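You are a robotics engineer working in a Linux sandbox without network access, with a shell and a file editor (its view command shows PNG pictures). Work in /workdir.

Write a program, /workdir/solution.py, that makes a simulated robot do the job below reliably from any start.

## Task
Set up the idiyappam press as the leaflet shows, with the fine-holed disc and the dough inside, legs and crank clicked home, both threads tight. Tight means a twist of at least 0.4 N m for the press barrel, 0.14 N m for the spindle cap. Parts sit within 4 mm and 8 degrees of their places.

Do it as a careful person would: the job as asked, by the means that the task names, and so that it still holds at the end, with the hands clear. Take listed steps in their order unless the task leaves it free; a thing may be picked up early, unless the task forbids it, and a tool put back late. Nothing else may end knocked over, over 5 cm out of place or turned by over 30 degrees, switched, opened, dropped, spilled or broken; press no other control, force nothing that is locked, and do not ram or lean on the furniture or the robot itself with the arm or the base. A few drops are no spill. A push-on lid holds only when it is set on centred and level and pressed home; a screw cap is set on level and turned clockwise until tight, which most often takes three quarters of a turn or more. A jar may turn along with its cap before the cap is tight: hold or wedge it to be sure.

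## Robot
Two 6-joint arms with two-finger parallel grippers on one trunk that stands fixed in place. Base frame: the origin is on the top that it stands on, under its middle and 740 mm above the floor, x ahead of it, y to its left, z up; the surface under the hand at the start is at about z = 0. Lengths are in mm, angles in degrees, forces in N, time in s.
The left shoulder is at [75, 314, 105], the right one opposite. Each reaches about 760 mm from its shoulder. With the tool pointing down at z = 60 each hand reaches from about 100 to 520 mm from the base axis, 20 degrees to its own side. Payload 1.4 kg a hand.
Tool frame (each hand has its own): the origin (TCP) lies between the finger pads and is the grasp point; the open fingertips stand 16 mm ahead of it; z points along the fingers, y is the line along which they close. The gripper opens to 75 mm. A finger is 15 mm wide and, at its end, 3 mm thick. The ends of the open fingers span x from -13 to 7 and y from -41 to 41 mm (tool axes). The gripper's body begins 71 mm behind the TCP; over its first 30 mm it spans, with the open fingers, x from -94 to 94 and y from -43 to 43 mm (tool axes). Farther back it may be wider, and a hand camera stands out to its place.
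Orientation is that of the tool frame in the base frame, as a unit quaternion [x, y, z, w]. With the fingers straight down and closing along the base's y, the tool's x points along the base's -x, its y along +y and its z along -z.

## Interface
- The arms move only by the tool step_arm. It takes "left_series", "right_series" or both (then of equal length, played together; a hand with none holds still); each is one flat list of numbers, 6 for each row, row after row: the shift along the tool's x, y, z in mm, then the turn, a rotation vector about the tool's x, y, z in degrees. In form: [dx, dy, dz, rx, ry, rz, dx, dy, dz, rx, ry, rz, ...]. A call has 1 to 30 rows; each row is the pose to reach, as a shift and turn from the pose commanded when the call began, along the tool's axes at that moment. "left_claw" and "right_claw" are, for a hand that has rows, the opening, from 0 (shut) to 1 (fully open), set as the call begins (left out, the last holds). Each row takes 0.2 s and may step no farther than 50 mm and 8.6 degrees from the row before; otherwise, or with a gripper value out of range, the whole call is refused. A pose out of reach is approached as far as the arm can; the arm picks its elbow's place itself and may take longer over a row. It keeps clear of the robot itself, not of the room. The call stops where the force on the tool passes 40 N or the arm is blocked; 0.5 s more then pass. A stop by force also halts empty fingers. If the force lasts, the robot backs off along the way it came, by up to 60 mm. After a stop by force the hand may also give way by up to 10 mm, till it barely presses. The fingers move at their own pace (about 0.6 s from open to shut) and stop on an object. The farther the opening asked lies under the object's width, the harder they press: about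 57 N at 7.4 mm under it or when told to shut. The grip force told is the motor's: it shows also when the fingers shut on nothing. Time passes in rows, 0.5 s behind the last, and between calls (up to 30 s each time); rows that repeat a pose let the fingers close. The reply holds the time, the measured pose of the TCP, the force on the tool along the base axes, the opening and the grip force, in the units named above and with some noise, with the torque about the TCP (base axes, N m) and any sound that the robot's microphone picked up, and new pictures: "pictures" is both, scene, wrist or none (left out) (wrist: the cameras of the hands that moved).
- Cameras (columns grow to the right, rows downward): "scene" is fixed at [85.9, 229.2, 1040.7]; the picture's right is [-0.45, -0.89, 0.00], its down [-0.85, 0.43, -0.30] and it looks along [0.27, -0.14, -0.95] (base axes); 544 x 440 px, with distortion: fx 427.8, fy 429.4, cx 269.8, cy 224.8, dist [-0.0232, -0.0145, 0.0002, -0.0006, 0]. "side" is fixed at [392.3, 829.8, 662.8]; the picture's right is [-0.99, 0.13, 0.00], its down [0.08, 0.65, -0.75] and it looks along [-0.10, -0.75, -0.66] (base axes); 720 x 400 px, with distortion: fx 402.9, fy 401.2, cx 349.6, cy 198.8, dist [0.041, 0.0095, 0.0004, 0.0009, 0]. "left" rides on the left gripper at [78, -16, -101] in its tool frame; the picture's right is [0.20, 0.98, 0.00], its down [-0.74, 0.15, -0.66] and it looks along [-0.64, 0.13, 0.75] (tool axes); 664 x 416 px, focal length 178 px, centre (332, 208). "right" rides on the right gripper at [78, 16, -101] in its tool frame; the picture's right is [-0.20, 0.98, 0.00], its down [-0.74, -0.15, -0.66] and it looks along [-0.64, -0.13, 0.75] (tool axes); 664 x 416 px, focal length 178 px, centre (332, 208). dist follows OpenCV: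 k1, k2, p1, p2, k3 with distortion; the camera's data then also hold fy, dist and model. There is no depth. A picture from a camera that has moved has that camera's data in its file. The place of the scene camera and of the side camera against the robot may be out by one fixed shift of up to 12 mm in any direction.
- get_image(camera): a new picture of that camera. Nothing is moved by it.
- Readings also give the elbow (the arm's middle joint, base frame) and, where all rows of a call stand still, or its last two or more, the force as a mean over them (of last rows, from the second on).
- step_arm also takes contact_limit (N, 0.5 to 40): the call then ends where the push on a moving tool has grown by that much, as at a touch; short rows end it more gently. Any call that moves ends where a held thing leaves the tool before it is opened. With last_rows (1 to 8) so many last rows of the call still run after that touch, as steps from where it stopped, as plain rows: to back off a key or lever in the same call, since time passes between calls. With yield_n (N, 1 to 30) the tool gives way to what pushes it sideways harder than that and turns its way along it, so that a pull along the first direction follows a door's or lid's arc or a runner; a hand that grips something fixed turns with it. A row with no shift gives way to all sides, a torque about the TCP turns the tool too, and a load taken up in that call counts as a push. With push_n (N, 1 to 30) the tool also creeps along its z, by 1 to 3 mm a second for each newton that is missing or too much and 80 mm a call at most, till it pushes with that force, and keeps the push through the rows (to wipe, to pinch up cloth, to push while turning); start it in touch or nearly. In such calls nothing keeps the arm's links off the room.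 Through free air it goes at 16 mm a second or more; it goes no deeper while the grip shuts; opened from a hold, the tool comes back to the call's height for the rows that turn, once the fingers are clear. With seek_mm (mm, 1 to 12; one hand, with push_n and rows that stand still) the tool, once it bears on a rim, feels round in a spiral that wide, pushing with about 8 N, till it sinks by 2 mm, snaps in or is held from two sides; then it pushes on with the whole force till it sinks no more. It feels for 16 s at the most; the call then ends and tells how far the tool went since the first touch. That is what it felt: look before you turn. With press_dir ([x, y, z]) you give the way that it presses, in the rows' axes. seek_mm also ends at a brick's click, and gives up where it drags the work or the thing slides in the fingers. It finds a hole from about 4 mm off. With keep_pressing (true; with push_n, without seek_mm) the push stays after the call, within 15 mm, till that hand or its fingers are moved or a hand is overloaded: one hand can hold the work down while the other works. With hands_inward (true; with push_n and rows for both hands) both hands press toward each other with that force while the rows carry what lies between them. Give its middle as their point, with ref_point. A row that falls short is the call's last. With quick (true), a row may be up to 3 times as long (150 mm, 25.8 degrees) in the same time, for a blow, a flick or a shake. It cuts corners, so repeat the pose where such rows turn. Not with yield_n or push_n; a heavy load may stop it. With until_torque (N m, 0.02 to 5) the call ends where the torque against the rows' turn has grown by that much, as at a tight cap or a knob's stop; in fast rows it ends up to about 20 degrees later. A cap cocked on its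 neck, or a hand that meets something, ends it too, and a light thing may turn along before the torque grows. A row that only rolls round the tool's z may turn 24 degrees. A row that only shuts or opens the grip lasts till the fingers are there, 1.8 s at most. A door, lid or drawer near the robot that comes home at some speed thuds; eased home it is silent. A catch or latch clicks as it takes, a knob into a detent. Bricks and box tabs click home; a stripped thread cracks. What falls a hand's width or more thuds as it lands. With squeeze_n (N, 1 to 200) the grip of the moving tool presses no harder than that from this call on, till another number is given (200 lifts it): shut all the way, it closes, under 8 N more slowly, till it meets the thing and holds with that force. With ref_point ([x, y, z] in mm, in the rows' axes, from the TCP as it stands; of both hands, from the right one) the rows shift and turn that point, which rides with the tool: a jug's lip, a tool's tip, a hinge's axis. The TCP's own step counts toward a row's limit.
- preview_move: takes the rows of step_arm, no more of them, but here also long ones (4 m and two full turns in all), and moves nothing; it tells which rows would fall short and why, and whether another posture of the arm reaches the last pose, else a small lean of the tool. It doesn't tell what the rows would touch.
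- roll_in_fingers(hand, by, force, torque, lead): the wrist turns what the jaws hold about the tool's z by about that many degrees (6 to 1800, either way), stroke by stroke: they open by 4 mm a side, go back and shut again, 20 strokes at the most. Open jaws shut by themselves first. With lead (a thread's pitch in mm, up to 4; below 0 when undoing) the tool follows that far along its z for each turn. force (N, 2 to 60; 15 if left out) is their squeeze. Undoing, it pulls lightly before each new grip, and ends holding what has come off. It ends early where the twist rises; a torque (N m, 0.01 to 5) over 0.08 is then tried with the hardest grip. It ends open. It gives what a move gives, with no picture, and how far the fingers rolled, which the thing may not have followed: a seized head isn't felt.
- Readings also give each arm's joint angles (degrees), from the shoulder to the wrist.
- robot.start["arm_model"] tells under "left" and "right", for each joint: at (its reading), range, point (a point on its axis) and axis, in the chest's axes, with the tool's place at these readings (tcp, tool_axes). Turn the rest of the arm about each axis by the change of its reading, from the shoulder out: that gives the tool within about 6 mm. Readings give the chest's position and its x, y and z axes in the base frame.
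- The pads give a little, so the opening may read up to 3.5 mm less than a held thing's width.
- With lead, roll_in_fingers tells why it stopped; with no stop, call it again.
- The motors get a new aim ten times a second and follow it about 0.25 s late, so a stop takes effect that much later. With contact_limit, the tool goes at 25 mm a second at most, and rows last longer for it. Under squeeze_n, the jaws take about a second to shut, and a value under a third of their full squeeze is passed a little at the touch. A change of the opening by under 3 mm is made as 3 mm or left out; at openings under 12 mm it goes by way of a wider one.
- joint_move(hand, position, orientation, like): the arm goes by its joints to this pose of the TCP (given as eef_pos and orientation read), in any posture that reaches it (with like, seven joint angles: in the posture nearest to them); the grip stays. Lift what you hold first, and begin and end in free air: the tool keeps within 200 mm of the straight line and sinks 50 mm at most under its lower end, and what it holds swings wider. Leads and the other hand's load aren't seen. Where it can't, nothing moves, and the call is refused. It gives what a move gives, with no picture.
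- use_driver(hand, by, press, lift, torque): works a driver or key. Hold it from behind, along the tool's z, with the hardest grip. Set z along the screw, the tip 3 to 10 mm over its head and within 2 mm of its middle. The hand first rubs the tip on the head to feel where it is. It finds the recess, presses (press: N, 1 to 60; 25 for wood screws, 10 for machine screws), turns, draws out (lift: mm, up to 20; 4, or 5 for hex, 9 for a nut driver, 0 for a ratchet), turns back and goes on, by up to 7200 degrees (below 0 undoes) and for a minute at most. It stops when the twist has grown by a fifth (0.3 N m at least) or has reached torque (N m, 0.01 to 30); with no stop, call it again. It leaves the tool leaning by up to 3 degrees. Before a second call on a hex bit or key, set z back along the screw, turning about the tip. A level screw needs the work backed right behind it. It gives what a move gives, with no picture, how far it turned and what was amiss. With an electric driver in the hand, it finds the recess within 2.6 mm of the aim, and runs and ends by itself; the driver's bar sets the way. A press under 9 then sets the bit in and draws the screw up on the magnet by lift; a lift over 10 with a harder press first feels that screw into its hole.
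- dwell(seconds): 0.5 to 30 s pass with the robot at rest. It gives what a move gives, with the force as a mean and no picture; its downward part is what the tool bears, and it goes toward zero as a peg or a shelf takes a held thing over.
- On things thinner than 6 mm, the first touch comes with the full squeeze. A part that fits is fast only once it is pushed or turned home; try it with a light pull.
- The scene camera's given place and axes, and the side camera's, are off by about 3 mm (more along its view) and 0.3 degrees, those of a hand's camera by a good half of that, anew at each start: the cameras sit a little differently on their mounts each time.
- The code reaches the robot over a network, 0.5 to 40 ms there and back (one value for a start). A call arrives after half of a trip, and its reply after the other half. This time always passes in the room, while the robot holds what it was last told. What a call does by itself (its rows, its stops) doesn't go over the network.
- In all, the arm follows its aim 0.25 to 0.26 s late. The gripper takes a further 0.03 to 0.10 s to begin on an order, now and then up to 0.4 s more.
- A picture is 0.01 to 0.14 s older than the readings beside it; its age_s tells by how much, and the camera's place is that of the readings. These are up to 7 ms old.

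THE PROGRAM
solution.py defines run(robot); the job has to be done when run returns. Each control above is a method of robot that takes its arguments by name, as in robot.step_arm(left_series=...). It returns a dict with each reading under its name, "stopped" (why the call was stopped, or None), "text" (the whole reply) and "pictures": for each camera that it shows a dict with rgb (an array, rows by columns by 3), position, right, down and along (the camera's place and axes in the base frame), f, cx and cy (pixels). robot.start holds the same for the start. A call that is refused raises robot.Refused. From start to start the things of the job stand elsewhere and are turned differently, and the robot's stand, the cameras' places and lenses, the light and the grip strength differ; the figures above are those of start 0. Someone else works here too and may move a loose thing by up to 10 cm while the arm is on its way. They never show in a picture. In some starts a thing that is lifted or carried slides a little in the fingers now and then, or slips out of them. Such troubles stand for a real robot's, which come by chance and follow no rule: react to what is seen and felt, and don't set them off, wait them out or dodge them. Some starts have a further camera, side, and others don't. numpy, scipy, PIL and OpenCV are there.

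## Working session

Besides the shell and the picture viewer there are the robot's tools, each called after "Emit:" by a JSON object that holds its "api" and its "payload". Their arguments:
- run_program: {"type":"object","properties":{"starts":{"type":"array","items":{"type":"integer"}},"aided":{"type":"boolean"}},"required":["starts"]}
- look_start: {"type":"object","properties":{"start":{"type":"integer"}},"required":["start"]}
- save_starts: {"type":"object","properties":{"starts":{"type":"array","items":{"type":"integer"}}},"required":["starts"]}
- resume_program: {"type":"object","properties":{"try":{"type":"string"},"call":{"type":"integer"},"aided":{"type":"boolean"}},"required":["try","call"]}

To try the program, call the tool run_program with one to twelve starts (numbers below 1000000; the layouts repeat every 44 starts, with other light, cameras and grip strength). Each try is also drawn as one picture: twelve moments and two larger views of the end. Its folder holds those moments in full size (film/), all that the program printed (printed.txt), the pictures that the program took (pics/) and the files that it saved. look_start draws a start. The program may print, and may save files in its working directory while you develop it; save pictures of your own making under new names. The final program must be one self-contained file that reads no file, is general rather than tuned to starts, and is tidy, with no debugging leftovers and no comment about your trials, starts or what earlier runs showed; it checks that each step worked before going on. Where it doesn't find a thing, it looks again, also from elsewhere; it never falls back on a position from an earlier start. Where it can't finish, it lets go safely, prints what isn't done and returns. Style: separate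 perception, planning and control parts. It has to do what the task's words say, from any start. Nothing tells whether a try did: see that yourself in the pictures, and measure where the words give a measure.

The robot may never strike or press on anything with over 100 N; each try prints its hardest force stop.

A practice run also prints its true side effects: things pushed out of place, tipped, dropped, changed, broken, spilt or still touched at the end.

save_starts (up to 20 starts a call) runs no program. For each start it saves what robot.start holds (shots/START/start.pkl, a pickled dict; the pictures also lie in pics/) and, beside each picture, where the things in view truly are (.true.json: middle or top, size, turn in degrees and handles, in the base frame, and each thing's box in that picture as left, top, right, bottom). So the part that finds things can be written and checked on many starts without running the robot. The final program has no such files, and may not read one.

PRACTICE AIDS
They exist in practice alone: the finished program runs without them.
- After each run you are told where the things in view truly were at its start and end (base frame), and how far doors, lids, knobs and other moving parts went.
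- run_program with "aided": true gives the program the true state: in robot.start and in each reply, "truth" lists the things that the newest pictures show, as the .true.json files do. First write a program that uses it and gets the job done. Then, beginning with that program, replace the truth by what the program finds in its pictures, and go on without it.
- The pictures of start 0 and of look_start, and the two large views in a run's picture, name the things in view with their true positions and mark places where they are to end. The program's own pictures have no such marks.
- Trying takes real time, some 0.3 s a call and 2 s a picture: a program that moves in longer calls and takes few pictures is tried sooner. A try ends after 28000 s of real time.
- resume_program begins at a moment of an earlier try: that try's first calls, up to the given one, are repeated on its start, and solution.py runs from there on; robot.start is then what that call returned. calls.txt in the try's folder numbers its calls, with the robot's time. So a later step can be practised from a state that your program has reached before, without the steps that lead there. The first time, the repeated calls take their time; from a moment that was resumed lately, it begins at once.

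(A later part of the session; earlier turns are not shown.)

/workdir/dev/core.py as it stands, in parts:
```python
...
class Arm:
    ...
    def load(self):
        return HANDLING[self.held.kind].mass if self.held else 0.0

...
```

Emit:
{"api": "run_program", "payload": {"starts": [15,16,44,45,46,47,48,49], "aided": true}}

```text
start 15: the program ran to its end; ended at 1014 s after 639 calls; force stops 0; side effects: none; picture: runs/025_start15/film.png
truly, at the start (base frame, mm): round press board middle [305.0, 164.0, 10.0], turned -84.0 degrees; noodle dish middle [280.0, 542.0, 14.0], turned -78.0 degrees; three-cornered bracket middle [318.0, 394.0, 15.0], turned -78.0 degrees; fine-holed disc middle [249.0, -81.0, 16.0], turned -97.0 degrees; rice dough roll middle [350.0, -5.0, 31.0], turned -97.0 degrees; brass piston middle [335.0, -81.0, 16.0], turned -97.0 degrees; press leg middle [410.0, 592.0, 54.0], turned -78.0 degrees; press leg middle [422.0, 538.0, 54.0], turned -78.0 degrees; press leg middle [434.0, 484.0, 54.0], turned -78.0 degrees; press barrel middle [431.0, -40.0, 44.0], turned -97.0 degrees; spindle cap middle [417.0, -152.0, 39.0], turned -97.0 degrees; press crank middle [321.0, -188.0, 23.0], turned -97.0 degrees; dark tray middle [337.0, 468.0, 10.0], turned -78.0 degrees; dark tray middle [336.0, -112.0, 7.0], turned -97.0 degrees; slotted disc middle [239.0, -160.0, 16.0], turned -97.0 degrees; press leaflet middle [615.0, 170.0, 133.0], turned -90.0 degrees
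truly, at the end (base frame, mm): round press board middle [305.0, 166.0, 10.0], turned -86.0 degrees; noodle dish middle [305.0, 167.0, 30.0], turned -141.0 degrees; three-cornered bracket middle [321.0, 166.0, 101.0], turned -87.0 degrees; fine-holed disc middle [305.0, 165.0, 97.0], turned -65.0 degrees; rice dough roll middle [306.0, 167.0, 126.0], turned -95.0 degrees; brass piston middle [305.0, 166.0, 165.0], turned -87.0 degrees; press leg middle [367.0, 170.0, 54.0], turned -128.0 degrees; press leg middle [278.0, 110.0, 54.0], turned -155.0 degrees; press leg middle [271.0, 217.0, 54.0], turned -129.0 degrees; press barrel middle [305.0, 144.0, 139.0], turned -90.0 degrees; spindle cap middle [305.0, 166.0, 204.0], turned -90.0 degrees; press crank middle [307.0, 138.0, 246.0], turned -86.0 degrees; dark tray middle [337.0, 468.0, 10.0], turned -78.0 degrees
The press is set up.

start 16: the program ran to its end; ended at 1027 s after 633 calls; force stops 0; side effects: none; picture: runs/025_start16/film.png
truly, at the start (base frame, mm): round press board middle [311.0, -115.0, 10.0], turned -97.0 degrees; noodle dish middle [285.0, 264.0, 14.0], turned -97.0 degrees; three-cornered bracket middle [272.0, 112.0, 15.0], turned -97.0 degrees; fine-holed disc middle [259.0, -377.0, 16.0], turned -94.0 degrees; rice dough roll middle [354.0, -294.0, 31.0], turned -94.0 degrees; brass piston middle [345.0, -372.0, 16.0], turned -94.0 degrees; press leg middle [424.0, 267.0, 54.0], turned -97.0 degrees; press leg middle [417.0, 213.0, 54.0], turned -97.0 degrees; press leg middle [411.0, 158.0, 54.0], turned -97.0 degrees; press barrel middle [438.0, -324.0, 44.0], turned -94.0 degrees; spindle cap middle [431.0, -437.0, 39.0], turned -94.0 degrees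; press crank middle [338.0, -479.0, 23.0], turned -94.0 degrees; dark tray middle [348.0, -402.0, 7.0], turned -94.0 degrees; star-holed disc middle [264.0, -297.0, 16.0], turned -94.0 degrees; dark tray middle [314.0, 175.0, 10.0], turned -97.0 degrees; slotted disc middle [254.0, -456.0, 16.0], turned -94.0 degrees
truly, at the end (base frame, mm): round press board middle [313.0, -118.0, 10.0], turned -99.0 degrees; noodle dish middle [311.0, -118.0, 30.0], turned 162.0 degrees; three-cornered bracket middle [328.0, -121.0, 101.0], turned -100.0 degrees; fine-holed disc middle [313.0, -118.0, 97.0], turned -40.0 degrees; rice dough roll middle [313.0, -118.0, 126.0], turned -64.0 degrees; brass piston middle [313.0, -119.0, 165.0], turned -60.0 degrees; press leg middle [273.0, -166.0, 54.0], turned -161.0 degrees; press leg middle [291.0, -60.0, 54.0], turned -144.0 degrees; press leg middle [374.0, -128.0, 54.0], turned -132.0 degrees; press barrel middle [308.0, -139.0, 139.0], turned -103.0 degrees; spindle cap middle [313.0, -118.0, 204.0], turned -38.0 degrees; press crank middle [337.0, -131.0, 246.0], turned -29.0 degrees; slotted disc middle [254.0, -456.0, 16.0], turned -94.0 degrees; dark tray middle [348.0, -402.0, 7.0], turned -94.0 degrees; star-holed disc middle [264.0, -297.0, 16.0], turned -94.0 degrees
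The press is set up.

start 44: the program ran to its end; ended at 1065 s after 639 calls; force stops 0; side effects: none; picture: runs/025_start44/film.png
truly, at the start (base frame, mm): round press board middle [360.0, 74.0, 10.0], turned -86.0 degrees; noodle dish middle [302.0, 459.0, 14.0], turned -96.0 degrees; three-cornered bracket middle [291.0, 306.0, 15.0], turned -96.0 degrees; fine-holed disc middle [254.0, -168.0, 16.0], turned -98.0 degrees; rice dough roll middle [355.0, -92.0, 31.0], turned -98.0 degrees; brass piston middle [339.0, -169.0, 16.0], turned -98.0 degrees; press leg middle [441.0, 464.0, 54.0], turned -96.0 degrees; press leg middle [435.0, 410.0, 54.0], turned -96.0 degrees; press leg middle [430.0, 355.0, 54.0], turned -96.0 degrees; press barrel middle [436.0, -128.0, 44.0], turned -98.0 degrees; spindle cap middle [420.0, -241.0, 39.0], turned -98.0 degrees; press crank middle [325.0, -275.0, 23.0], turned -98.0 degrees; dark tray middle [340.0, -199.0, 7.0], turned -98.0 degrees; slotted disc middle [243.0, -247.0, 16.0], turned -98.0 degrees; dark tray middle [333.0, 370.0, 10.0], turned -96.0 degrees; star-holed disc middle [264.0, -88.0, 16.0], turned -98.0 degrees
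truly, at the end (base frame, mm): round press board middle [357.0, 74.0, 10.0], turned -89.0 degrees; noodle dish middle [356.0, 76.0, 30.0], turned -152.0 degrees; three-cornered bracket middle [372.0, 75.0, 101.0], turned -89.0 degrees; fine-holed disc middle [357.0, 74.0, 97.0], turned -72.0 degrees; rice dough roll middle [355.0, 75.0, 126.0], turned -97.0 degrees; brass piston middle [357.0, 74.0, 165.0], turned -92.0 degrees; press leg middle [326.0, 127.0, 54.0], turned -156.0 degrees; press leg middle [327.0, 20.0, 54.0], turned -161.0 degrees; press leg middle [419.0, 75.0, 54.0], turned -139.0 degrees; press barrel middle [356.0, 53.0, 139.0], turned -93.0 degrees; spindle cap middle [357.0, 74.0, 204.0], turned -57.0 degrees; press crank middle [357.0, 47.0, 246.0], turned -90.0 degrees; slotted disc middle [243.0, -247.0, 16.0], turned -98.0 degrees; dark tray middle [333.0, 370.0, 10.0], turned -96.0 degrees
The press is set up.

start 45: the program ran to its end; ended at 1114 s after 718 calls; force stops 0; side effects: none; picture: runs/025_start45/film.png
truly, at the start (base frame, mm): round press board middle [365.0, 161.0, 10.0], turned -95.0 degrees; noodle dish middle [311.0, 539.0, 14.0], turned -92.0 degrees; three-cornered bracket middle [311.0, 386.0, 15.0], turned -92.0 degrees; fine-holed disc middle [268.0, -91.0, 16.0], turned -90.0 degrees; rice dough roll middle [359.0, -3.0, 31.0], turned -90.0 degrees; brass piston middle [353.0, -81.0, 16.0], turned -90.0 degrees; press leg middle [449.0, 554.0, 54.0], turned -92.0 degrees; press leg middle [448.0, 499.0, 54.0], turned -92.0 degrees; press leg middle [446.0, 444.0, 54.0], turned -92.0 degrees; press barrel middle [443.0, -28.0, 44.0], turned -90.0 degrees; spindle cap middle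 [442.0, -142.0, 39.0], turned -90.0 degrees; press crank middle [352.0, -188.0, 23.0], turned -90.0 degrees; slotted disc middle [267.0, -171.0, 16.0], turned -90.0 degrees; dark tray middle [348.0, 453.0, 10.0], turned -92.0 degrees; dark tray middle [358.0, -111.0, 7.0], turned -90.0 degrees; star-holed disc middle [268.0, -11.0, 16.0], turned -90.0 degrees
truly, at the end (base frame, mm): round press board middle [363.0, 158.0, 10.0], turned -97.0 degrees; noodle dish middle [364.0, 159.0, 30.0], turned -159.0 degrees; three-cornered bracket middle [377.0, 156.0, 101.0], turned -97.0 degrees; fine-holed disc middle [361.0, 157.0, 97.0], turned -56.0 degrees; rice dough roll middle [362.0, 158.0, 126.0], turned -69.0 degrees; brass piston middle [362.0, 157.0, 165.0], turned -48.0 degrees; press leg middle [325.0, 109.0, 54.0], turned -163.0 degrees; press leg middle [338.0, 215.0, 54.0], turned -124.0 degrees; press leg middle [424.0, 151.0, 54.0], turned -136.0 degrees; press barrel middle [358.0, 137.0, 139.0], turned -101.0 degrees; spindle cap middle [362.0, 158.0, 204.0], turned -81.0 degrees; press crank middle [359.0, 131.0, 246.0], turned -96.0 degrees; dark tray middle [348.0, 453.0, 10.0], turned -92.0 degrees
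Setback (set in the dish): the dish sits off its place
The press is set up.

start 46: the program ran to its end; ended at 1001 s after 648 calls; force stops 0; side effects: none; picture: runs/025_start46/film.png
truly, at the start (base frame, mm): round press board middle [331.0, 168.0, 10.0], turned -96.0 degrees; noodle dish middle [295.0, 528.0, 14.0], turned -85.0 degrees; three-cornered bracket middle [315.0, 376.0, 15.0], turned -85.0 degrees; fine-holed disc middle [244.0, -91.0, 16.0], turned -84.0 degrees; rice dough roll middle [325.0, 6.0, 31.0], turned -84.0 degrees; brass piston middle [328.0, -73.0, 16.0], turned -84.0 degrees; press leg middle [430.0, 561.0, 54.0], turned -85.0 degrees; press leg middle [435.0, 506.0, 54.0], turned -85.0 degrees; press leg middle [441.0, 451.0, 54.0], turned -85.0 degrees; press barrel middle [412.0, -10.0, 44.0], turned -84.0 degrees; spindle cap middle [423.0, -123.0, 39.0], turned -84.0 degrees; press crank middle [338.0, -179.0, 23.0], turned -84.0 degrees; slotted disc middle [252.0, -171.0, 16.0], turned -84.0 degrees; dark tray middle [335.0, -102.0, 7.0], turned -84.0 degrees; dark tray middle [343.0, 447.0, 10.0], turned -85.0 degrees; star-holed disc middle [236.0, -11.0, 16.0], turned -84.0 degrees
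truly, at the end (base frame, mm): round press board middle [329.0, 169.0, 10.0], turned -98.0 degrees; noodle dish middle [329.0, 170.0, 30.0], turned -158.0 degrees; three-cornered bracket middle [344.0, 167.0, 101.0], turned -99.0 degrees; fine-holed disc middle [329.0, 169.0, 97.0], turned -49.0 degrees; rice dough roll middle [330.0, 169.0, 126.0], turned -77.0 degrees; brass piston middle [329.0, 170.0, 165.0], turned -42.0 degrees; press leg middle [390.0, 160.0, 54.0], turned -132.0 degrees; press leg middle [306.0, 227.0, 54.0], turned -150.0 degrees; press leg middle [290.0, 121.0, 54.0], turned -149.0 degrees; press barrel middle [324.0, 148.0, 139.0], turned -103.0 degrees; spindle cap middle [329.0, 169.0, 204.0], turned -76.0 degrees; press crank middle [325.0, 142.0, 246.0], turned -99.0 degrees; dark tray middle [343.0, 447.0, 10.0], turned -85.0 degrees; slotted disc middle [252.0, -171.0, 16.0], turned -84.0 degrees
The press is set up.

start 47: the program ran to its end; ended at 1155 s after 643 calls; force stops 0; side effects: none; picture: runs/025_start47/film.png
truly, at the start (base frame, mm): round press board middle [344.0, -40.0, 10.0], turned -92.0 degrees; noodle dish middle [324.0, 313.0, 14.0], turned -92.0 degrees; three-cornered bracket middle [325.0, 160.0, 15.0], turned -92.0 degrees; fine-holed disc middle [228.0, -287.0, 16.0], turned -87.0 degrees; rice dough roll middle [313.0, -195.0, 31.0], turned -87.0 degrees; brass piston middle [312.0, -273.0, 16.0], turned -87.0 degrees; press leg middle [462.0, 329.0, 54.0], turned -92.0 degrees; press leg middle [460.0, 274.0, 54.0], turned -92.0 degrees; press leg middle [459.0, 219.0, 54.0], turned -92.0 degrees; press barrel middle [399.0, -215.0, 44.0], turned -87.0 degrees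; spindle cap middle [405.0, -328.0, 39.0], turned -87.0 degrees; press crank middle [318.0, -380.0, 23.0], turned -87.0 degrees; dark tray middle [361.0, 227.0, 10.0], turned -92.0 degrees; dark tray middle [319.0, -303.0, 7.0], turned -87.0 degrees; slotted disc middle [232.0, -367.0, 16.0], turned -87.0 degrees; star-holed disc middle [224.0, -207.0, 16.0], turned -87.0 degrees
truly, at the end (base frame, mm): round press board middle [341.0, -39.0, 10.0], turned -96.0 degrees; noodle dish middle [342.0, -39.0, 30.0], turned -121.0 degrees; three-cornered bracket middle [357.0, -41.0, 101.0], turned -97.0 degrees; fine-holed disc middle [341.0, -40.0, 97.0], turned -11.0 degrees; rice dough roll middle [234.0, -73.0, 19.0], turned -79.0 degrees; brass piston middle [312.0, -273.0, 16.0], turned -87.0 degrees; press leg middle [305.0, -89.0, 54.0], turned -158.0 degrees; press leg middle [316.0, 17.0, 54.0], turned -137.0 degrees; press leg middle [403.0, -46.0, 54.0], turned -129.0 degrees; press barrel middle [338.0, -60.0, 139.0], turned -100.0 degrees; spindle cap middle [405.0, -328.0, 39.0], turned -87.0 degrees; press crank middle [318.0, -380.0, 23.0], turned -87.0 degrees; slotted disc middle [232.0, -367.0, 16.0], turned -87.0 degrees; dark tray middle [319.0, -303.0, 7.0], turned -87.0 degrees; star-holed disc middle [224.0, -207.0, 16.0], turned -87.0 degrees
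SLID? 134 dish [ 1.   1.1 -8. ] 3
Setback (set in the dough): stopped in row 12 (right hand): the held thing left the tool; the commanded pose is now the measured one
TIPPED 435 rice dough roll [234.0, -73.0, 19.0] 90
Setback (set in the dough): the dough is not to be found
TIPPED 474 rice dough roll [234.0, -73.0, 19.0] 90
Setback (set in the dough): the dough is not to be found
TIPPED 521 rice dough roll [234.0, -73.0, 19.0] 90
Setback (set in the dough): the dough is not to be found
TIPPED 576 rice dough roll [234.0, -73.0, 19.0] 90
Setback (set in the dough): the dough is not to be found
TIPPED 639 rice dough roll [234.0, -73.0, 19.0] 90
Setback (set in the dough): the dough is not to be found
Not done: set in the dough, set in the piston, set in the cap, screw the cap tight, set in the crank

start 48: the program ran to its end; ended at 1006 s after 641 calls; force stops 0; side effects: none; picture: runs/025_start48/film.png
truly, at the start (base frame, mm): round press board middle [297.0, 121.0, 10.0], turned -89.0 degrees; noodle dish middle [257.0, 516.0, 14.0], turned -96.0 degrees; three-cornered bracket middle [245.0, 364.0, 15.0], turned -96.0 degrees; fine-holed disc middle [197.0, -124.0, 16.0], turned -93.0 degrees; rice dough roll middle [292.0, -41.0, 31.0], turned -93.0 degrees; brass piston middle [283.0, -119.0, 16.0], turned -93.0 degrees; press leg middle [396.0, 521.0, 54.0], turned -96.0 degrees; press leg middle [390.0, 466.0, 54.0], turned -96.0 degrees; press leg middle [384.0, 411.0, 54.0], turned -96.0 degrees; press barrel middle [376.0, -70.0, 44.0], turned -93.0 degrees; spindle cap middle [369.0, -184.0, 39.0], turned -93.0 degrees; press crank middle [276.0, -226.0, 23.0], turned -93.0 degrees; dark tray middle [287.0, 427.0,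 10.0], turned -96.0 degrees; dark tray middle [286.0, -149.0, 7.0], turned -93.0 degrees; slotted disc middle [193.0, -204.0, 16.0], turned -93.0 degrees; press leaflet middle [567.0, 98.0, 133.0], turned -90.0 degrees
truly, at the end (base frame, mm): round press board middle [298.0, 121.0, 10.0], turned -91.0 degrees; noodle dish middle [301.0, 122.0, 30.0], turned -167.0 degrees; three-cornered bracket middle [290.0, 108.0, 101.0], turned 148.0 degrees; fine-holed disc middle [298.0, 120.0, 97.0], turned -61.0 degrees; rice dough roll middle [298.0, 122.0, 126.0], turned -90.0 degrees; brass piston middle [297.0, 121.0, 165.0], turned -68.0 degrees; press leg middle [268.0, 176.0, 54.0], turned -164.0 degrees; press leg middle [266.0, 68.0, 54.0], turned -160.0 degrees; press leg middle [360.0, 120.0, 54.0], turned -149.0 degrees; press barrel middle [296.0, 100.0, 139.0], turned -94.0 degrees; spindle cap middle [298.0, 121.0, 204.0], turned -54.0 degrees; press crank middle [298.0, 94.0, 246.0], turned -91.0 degrees; dark tray middle [287.0, 427.0, 10.0], turned -96.0 degrees; slotted disc middle [193.0, -204.0, 16.0], turned -93.0 degrees
The press is set up.

start 49: the program ran to its end; ended at 1046 s after 646 calls; force stops 0; side effects: none; picture: runs/025_start49/film.png
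truly, at the start (base frame, mm): round press board middle [328.0, -125.0, 10.0], turned -107.0 degrees; noodle dish middle [280.0, 266.0, 14.0], turned -101.0 degrees; three-cornered bracket middle [257.0, 115.0, 15.0], turned -101.0 degrees; fine-holed disc middle [268.0, -385.0, 16.0], turned -87.0 degrees; rice dough roll middle [352.0, -292.0, 31.0], turned -87.0 degrees; brass piston middle [352.0, -371.0, 16.0], turned -87.0 degrees; press leg middle [419.0, 260.0, 54.0], turned -101.0 degrees; press leg middle [409.0, 206.0, 54.0], turned -101.0 degrees; press leg middle [399.0, 152.0, 54.0], turned -101.0 degrees; press barrel middle [439.0, -312.0, 44.0], turned -87.0 degrees; spindle cap middle [445.0, -425.0, 39.0], turned -87.0 degrees; press crank middle [358.0, -478.0, 23.0], turned -87.0 degrees; dark tray middle [359.0, -400.0, 7.0], turned -87.0 degrees; star-holed disc middle [263.0, -306.0, 16.0], turned -87.0 degrees; dark tray middle [304.0, 175.0, 10.0], turned -101.0 degrees; slotted disc middle [272.0, -465.0, 16.0], turned -87.0 degrees
truly, at the end (base frame, mm): round press board middle [329.0, -128.0, 10.0], turned -109.0 degrees; noodle dish middle [328.0, -126.0, 30.0], turned 162.0 degrees; three-cornered bracket middle [344.0, -133.0, 101.0], turned -109.0 degrees; fine-holed disc middle [329.0, -128.0, 97.0], turned -34.0 degrees; rice dough roll middle [331.0, -128.0, 126.0], turned -48.0 degrees; brass piston middle [330.0, -128.0, 165.0], turned -41.0 degrees; press leg middle [283.0, -169.0, 54.0], turned -161.0 degrees; press leg middle [317.0, -67.0, 54.0], turned -143.0 degrees; press leg middle [388.0, -147.0, 54.0], turned -133.0 degrees; press barrel middle [323.0, -148.0, 139.0], turned -108.0 degrees; spindle cap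 middle [329.0, -128.0, 204.0], turned -36.0 degrees; press crank middle [321.0, -154.0, 246.0], turned -107.0 degrees; slotted disc middle [272.0, -465.0, 16.0], turned -87.0 degrees; star-holed disc middle [263.0, -306.0, 16.0], turned -87.0 degrees; dark tray middle [359.0, -400.0, 7.0], turned -87.0 degrees
The press is set up.
```

```bash
cd /workdir && awk '/=== STEP 8/,0' runs/025_start47/out.txt | head -22 | cut -c1-190; grep -c . runs/025_start47/out.txt; grep -h "stock cpu\|LOOK AGAIN" runs/025_start47/out.txt runs/025_start45/out.txt; awk '/SETBACK/,/=== STEP 4/' runs/025_start45/out.txt | grep -v "approach\|travel" | cut -c1-170
```

```text
 381  === STEP 8 dough clock 612.7 cpu 71.62
 382  travel right [ 318.1 -189.6   95. ] 23 25 gap 54.9
 383  sight_part 0.78 dough@[ 318.  -189.5    4.3] err[5.  5.5 0.3] yaw0.0 tilt 0.0/0 trim [-2.3  3.7 -2.3 -0.8 -0.9 -0.7]
 384  approach z 72.34 miss [0.6 1.8 2.6] [-0.1 -0.4  0.3] F [3.3 0.6 0.3] gap 54.9
 385  approach z 60.34 miss [-0.1  0.3  0.8] [-0.  -0.3  0.1] F [-0.5  1.3  2.3] gap 54.9
 386  sight_part 0.7 dough@[ 317.5 -189.6    4.6] err[4.5 5.4 0.6] yaw0.0 tilt 0.0/0 trim [-0.7  4.6 -2.2 -2.  -1.  -0.8]
 387  approach z 55.6 miss [-0.1 -0.3 -1.8] [-0.3  0.2  0.1] F [ 0.  -0.5  0.9] gap 54.9
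 388  approach z 50.6 miss [0.8 0.7 1. ] [ 0.2 -0.1  0.1] F [0.7 0.8 0.5] gap 54.9
 389  fingers 0 -> 31.6
 391  > ['heard: thud', 'stopped in row 12 (right hand): the held thing left the tool; the commanded pose is now the measured one']
 391  !!! SETBACK stopped in row 12 (right hand): the held thing left the tool; the commanded pose is now the measured one
 391  PUT BACK
 394  travel right [ 317.9 -189.5   94.9] 23 25 gap 0.0
 395  sight_part 0.71 tray@[364.  233.4   0. ] err[ 45.  536.4   0. ] yaw-4.4 tilt 0.0/0 | tray@[ 324.1 -297.5   -0. ] err[ 5.1  5.5 -0. ] yaw0.2 tilt 0.0/0 trim [-1.1  3.  -2.4 -0.3 -1.5 -0
 396  approach z 44.6 miss [ 1.6 -0.1  1.4] [ 0.2 -0.5 -0.1] F [2.6 1.4 1.7] gap 0.0
 397  approach z 39.6 miss [1.8 0.8 1.4] [ 0.3 -0.7  0.1] F [ 0.9 -0.8  2.1] gap 0.0
 398  approach z 34.6 miss [0.1 0.8 0.3] [ 0.2 -0.1  0.2] F [ 0.7 -0.1  1.7] gap 0.0
 399  approach z 29.6 miss [ 1.2 -1.5  0.7] [ 0.1  0.  -0.2] F [-0.5  0.3  1.6] gap 0.0
 400  approach z 24.6 miss [ 1.1 -0.4  0.2] [ 0.1 -0.3  0.1] F [ 0.6 -0.2  2. ] gap 0.0
 401  approach z 19.6 miss [0.1 0.3 0.3] [ 0.1 -0.2  0.2] F [ 1.7 -0.5  1.5] gap 0.0
 402  approach z 14.6 miss [-0.4  1.5 -1. ] [0.  0.1 0.5] F [2.5 1.3 2.3] gap 0.0
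 403  approach z 9.6 miss [-0.  -0.7  0.3] [-0.   0.   0.1] F [0.  0.9 1.4] gap 0.0
585
 408  LOOK AGAIN 6
 435  stock cpu 87.93 missing {'dough': 1}
 439  LOOK AGAIN 8
 474  stock cpu 105.17 missing {'dough': 1}
 478  LOOK AGAIN 10
 521  stock cpu 123.6 missing {'dough': 1}
 525  LOOK AGAIN 12
 576  stock cpu 147.6 missing {'dough': 1}
 580  LOOK AGAIN 14
 639  stock cpu 173.13 missing {'dough': 1}
 176  LOOK AGAIN 6
 203  stock cpu 66.13 missing {}
 174  !!! SETBACK the dish sits off its place
 176  LOOK AGAIN 6
 203  stock cpu 66.13 missing {}
 203  NEW board@[364.8 158.4  -0. ] err[-0.2 -2.6 -0. ] yaw0.3 tilt 0.0/0
 203  === STEP 3 dish clock 325.6 cpu 66.13
 205  sight_part 0.77 dish@[367.7 160.3  20. ] err[-0.3 -2.7  0. ] yaw-0.0 tilt 0.0/0 trim [-1.7  0.3 -0.6 -0.3 -1.4 -1.4]
 212  sight_part 0.76 dish@[367.6 160.1  20. ] err[-0.4 -2.9  0. ] yaw-0.0 tilt 0.0/0 trim [-0.8  2.3 -3.3  0.3 -1.3 -1.5]
 215  fingers 0 -> 2.7
 218  sight_held 0.57 [ 0.4  0.5 -0.1] [ 1.2 -0.6  0.1] 0.74 [ 2.2  0.3 -1.5] [ 0.  -0.3  1.8]
 218  sight_press 0.5 board@[364.9 158.6  -0. ] err[-0.1 -2.4 -0. ] yaw0.2 tilt 0.0/0 | leg@[329.3 107.7   7. ] err[ 0.3 -2.3 -0. ] yaw0.0 tilt 0.0/0 trim [-0.6  0.5  0.1
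 218  TRUE-taken [ 1.2  1.9 -1.7] tilt 1 0.82 TRUE-grip [-0.9  1.2 -0.2] 0.51
 221  sight_held 0.56 [ 0.4  0.4 -0. ] [0.8 0.  0.2] 0.74 [ 2.3  0.1 -1.8] [-0.1 -0.3  1.9]
 221  sight_press 0.49 board@[364.8 158.7  -0. ] err[-0.2 -2.3 -0. ] yaw0.4 tilt 0.0/0 | leg@[329.3 107.6   7. ] err[ 0.3 -2.4 -0. ] yaw-0.0 tilt 0.0/0 trim [ 0.2  0.5 -0
 221  TRUE-taken [ 1.6  1.6 -0.6] tilt 1 0.14 TRUE-grip [-0.7  1.2  1.2] 0.33
 237  press 3 hd -9.9 lag -0.05 miss [ 0.8  0.3 -0.7] z 19.39 F [-0.2 -0.3  1.5] M 0.01 gap 2.7
 238  press 0.0 hd -9.96 lag -0.12 miss [-0.1 -0.4  0.1] z 19.34 F [ 0.3 -0.4 -0.1] M 0.03 gap 2.7
 239  fingers 14 -> 13.8
 241  sight_press 0.45 board@[364.9 158.6  -0. ] err[-0.1 -2.4 -0. ] yaw0.3 tilt 0.0/0 | leg@[329.3 107.6   7. ] err[ 0.3 -2.4 -0. ] yaw-0.0 tilt 0.0/0 trim [-1.3  0.6 -0
 241  sight_fitted 0.81 dish@[366.1 159.8  20. ] err[ 0.1 -2.2  0. ] yaw0.0 tilt 0.0/0 off [1.2 1.3 0. ]
 241  === STEP 4 bracket clock 372.0 cpu 68.93
```

View /workdir/runs/025_start47/film.png

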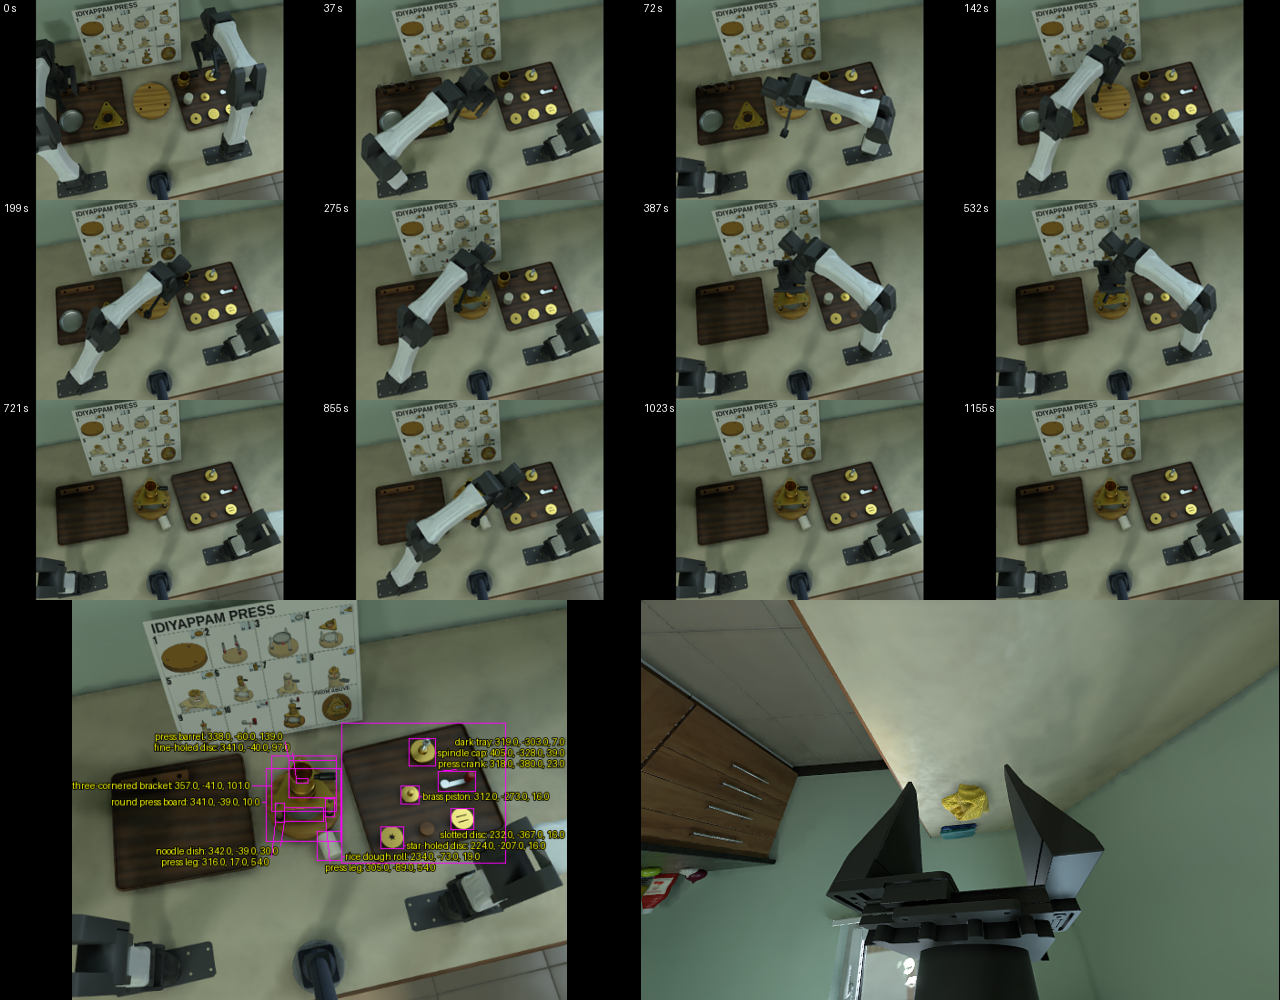

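```bash
cd /workdir && cat > tmp/slides.py <<'E'
import re,glob,sys,numpy as np
for f in sorted(sum([glob.glob(f'runs/{a}/out.txt') for a in sys.argv[1:]],[])):
    kind=None;first=False;out=[]
    for l in open(f):
        m=re.search(r'sight_part [\d.]+ (\w+)@',l)
        if m: kind=m[1];first=True
        m=re.search(r'TRUE-taken \[(.*?)\] tilt (\d+) ([\d.]+)',l)
        if m and first:
            first=False;e=np.array(m[1].split(),float)
            if e[2]<-2.4-1.5*(kind=='dish') or np.hypot(*e[:2])>3.5 or int(m[2])>3: out.append(f'{kind}{e}/{m[2]}')
        if 'left the tool' in l and 'SETBACK' in l: out.append(f'SLIP {kind} {l.split()[6]}')
        if 'SETBACK' in l and ('moved' in l or 'where it was' in l): out.append('MOVED')
    print(f[5:-8],*out)
E
python tmp/slides.py '02[345]_start*'; python - <<'E'
import pickle,numpy as np
for d,ns in (('025_start47',(389,390,391,392)),('023_start0',(190,191,192))):
    f=open(f'/workdir/runs/{d}/rec.pkl','rb');R=[]
    while True:
        try:R.append(pickle.load(f))
        except EOFError:break
    for r in R:
        if r[0] in ns:
            h='left' if 'left_series' in r[2] else 'right'
            print(d,r[0],len(r[2][h+'_series'])//6,r[3][h+'_eef_pos'],r[3][h+'_finger_gap'],r[3][h+'_grasp_force'],r[3].get('heard'),r[3]['clock'])
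E
```

```text
023_start0 SLIP disc 15
023_start1
023_start4
023_start5
023_start6 bracket[ 0.6 -0.  -2.7]/1
023_start7 dish[-0.3  0.8 -5.9]/4
023_start8 dough[-1.6 -1.5 -2.9]/3
023_start9 bracket[-0.6 -0.1 -2.6]/1
024_start10 dish[ 3.9  1.7 -5.2]/2
024_start11 dish[ 0.  -0.5 -5.5]/5 barrel[-4.6 -0.1 -1.2]/1
024_start12 bracket[ 0.1  0.8 -3.2]/1
024_start13 crank[ 3.7  0.3 -1.5]/3
024_start14
024_start15 MOVED MOVED
024_start16 SLIP piston 6 MOVED
024_start17 SLIP leg 5 dish[ 2.5  2.9 -0.2]/1
025_start15 cap[-0.  -0.1 -2.6]/1
025_start16 piston[-0.2 -0.  -3. ]/1
025_start44
025_start45
025_start46
025_start47 dish[ 1.   1.1 -8. ]/3 SLIP dough 12
025_start48
025_start49 dough[-0.3 -0.5 -3.8]/1 crank[ 1.1 -0.3 -3.5]/3
025_start47 389 9 [309.5, -201.0, 54.4] 31.6 3.9 None 625.7
025_start47 390 6 [308.4, -201.6, 95.3] 31.6 4.3 None 627.5
025_start47 391 15 [314.6, -78.5, 254.4] 20.0 0.0 thud 630.9
025_start47 392 5 [316.6, -77.6, 295.0] 0.0 11.2 None 632.4
023_start0 190 5 [257.4, -154.8, 33.9] 45.2 56.7 None 290.6
023_start0 191 6 [259.0, -153.0, 83.1] 45.2 56.9 None 292.4
023_start0 192 16 [360.8, 79.3, 140.2] 0.0 40.7 None 296.5
```

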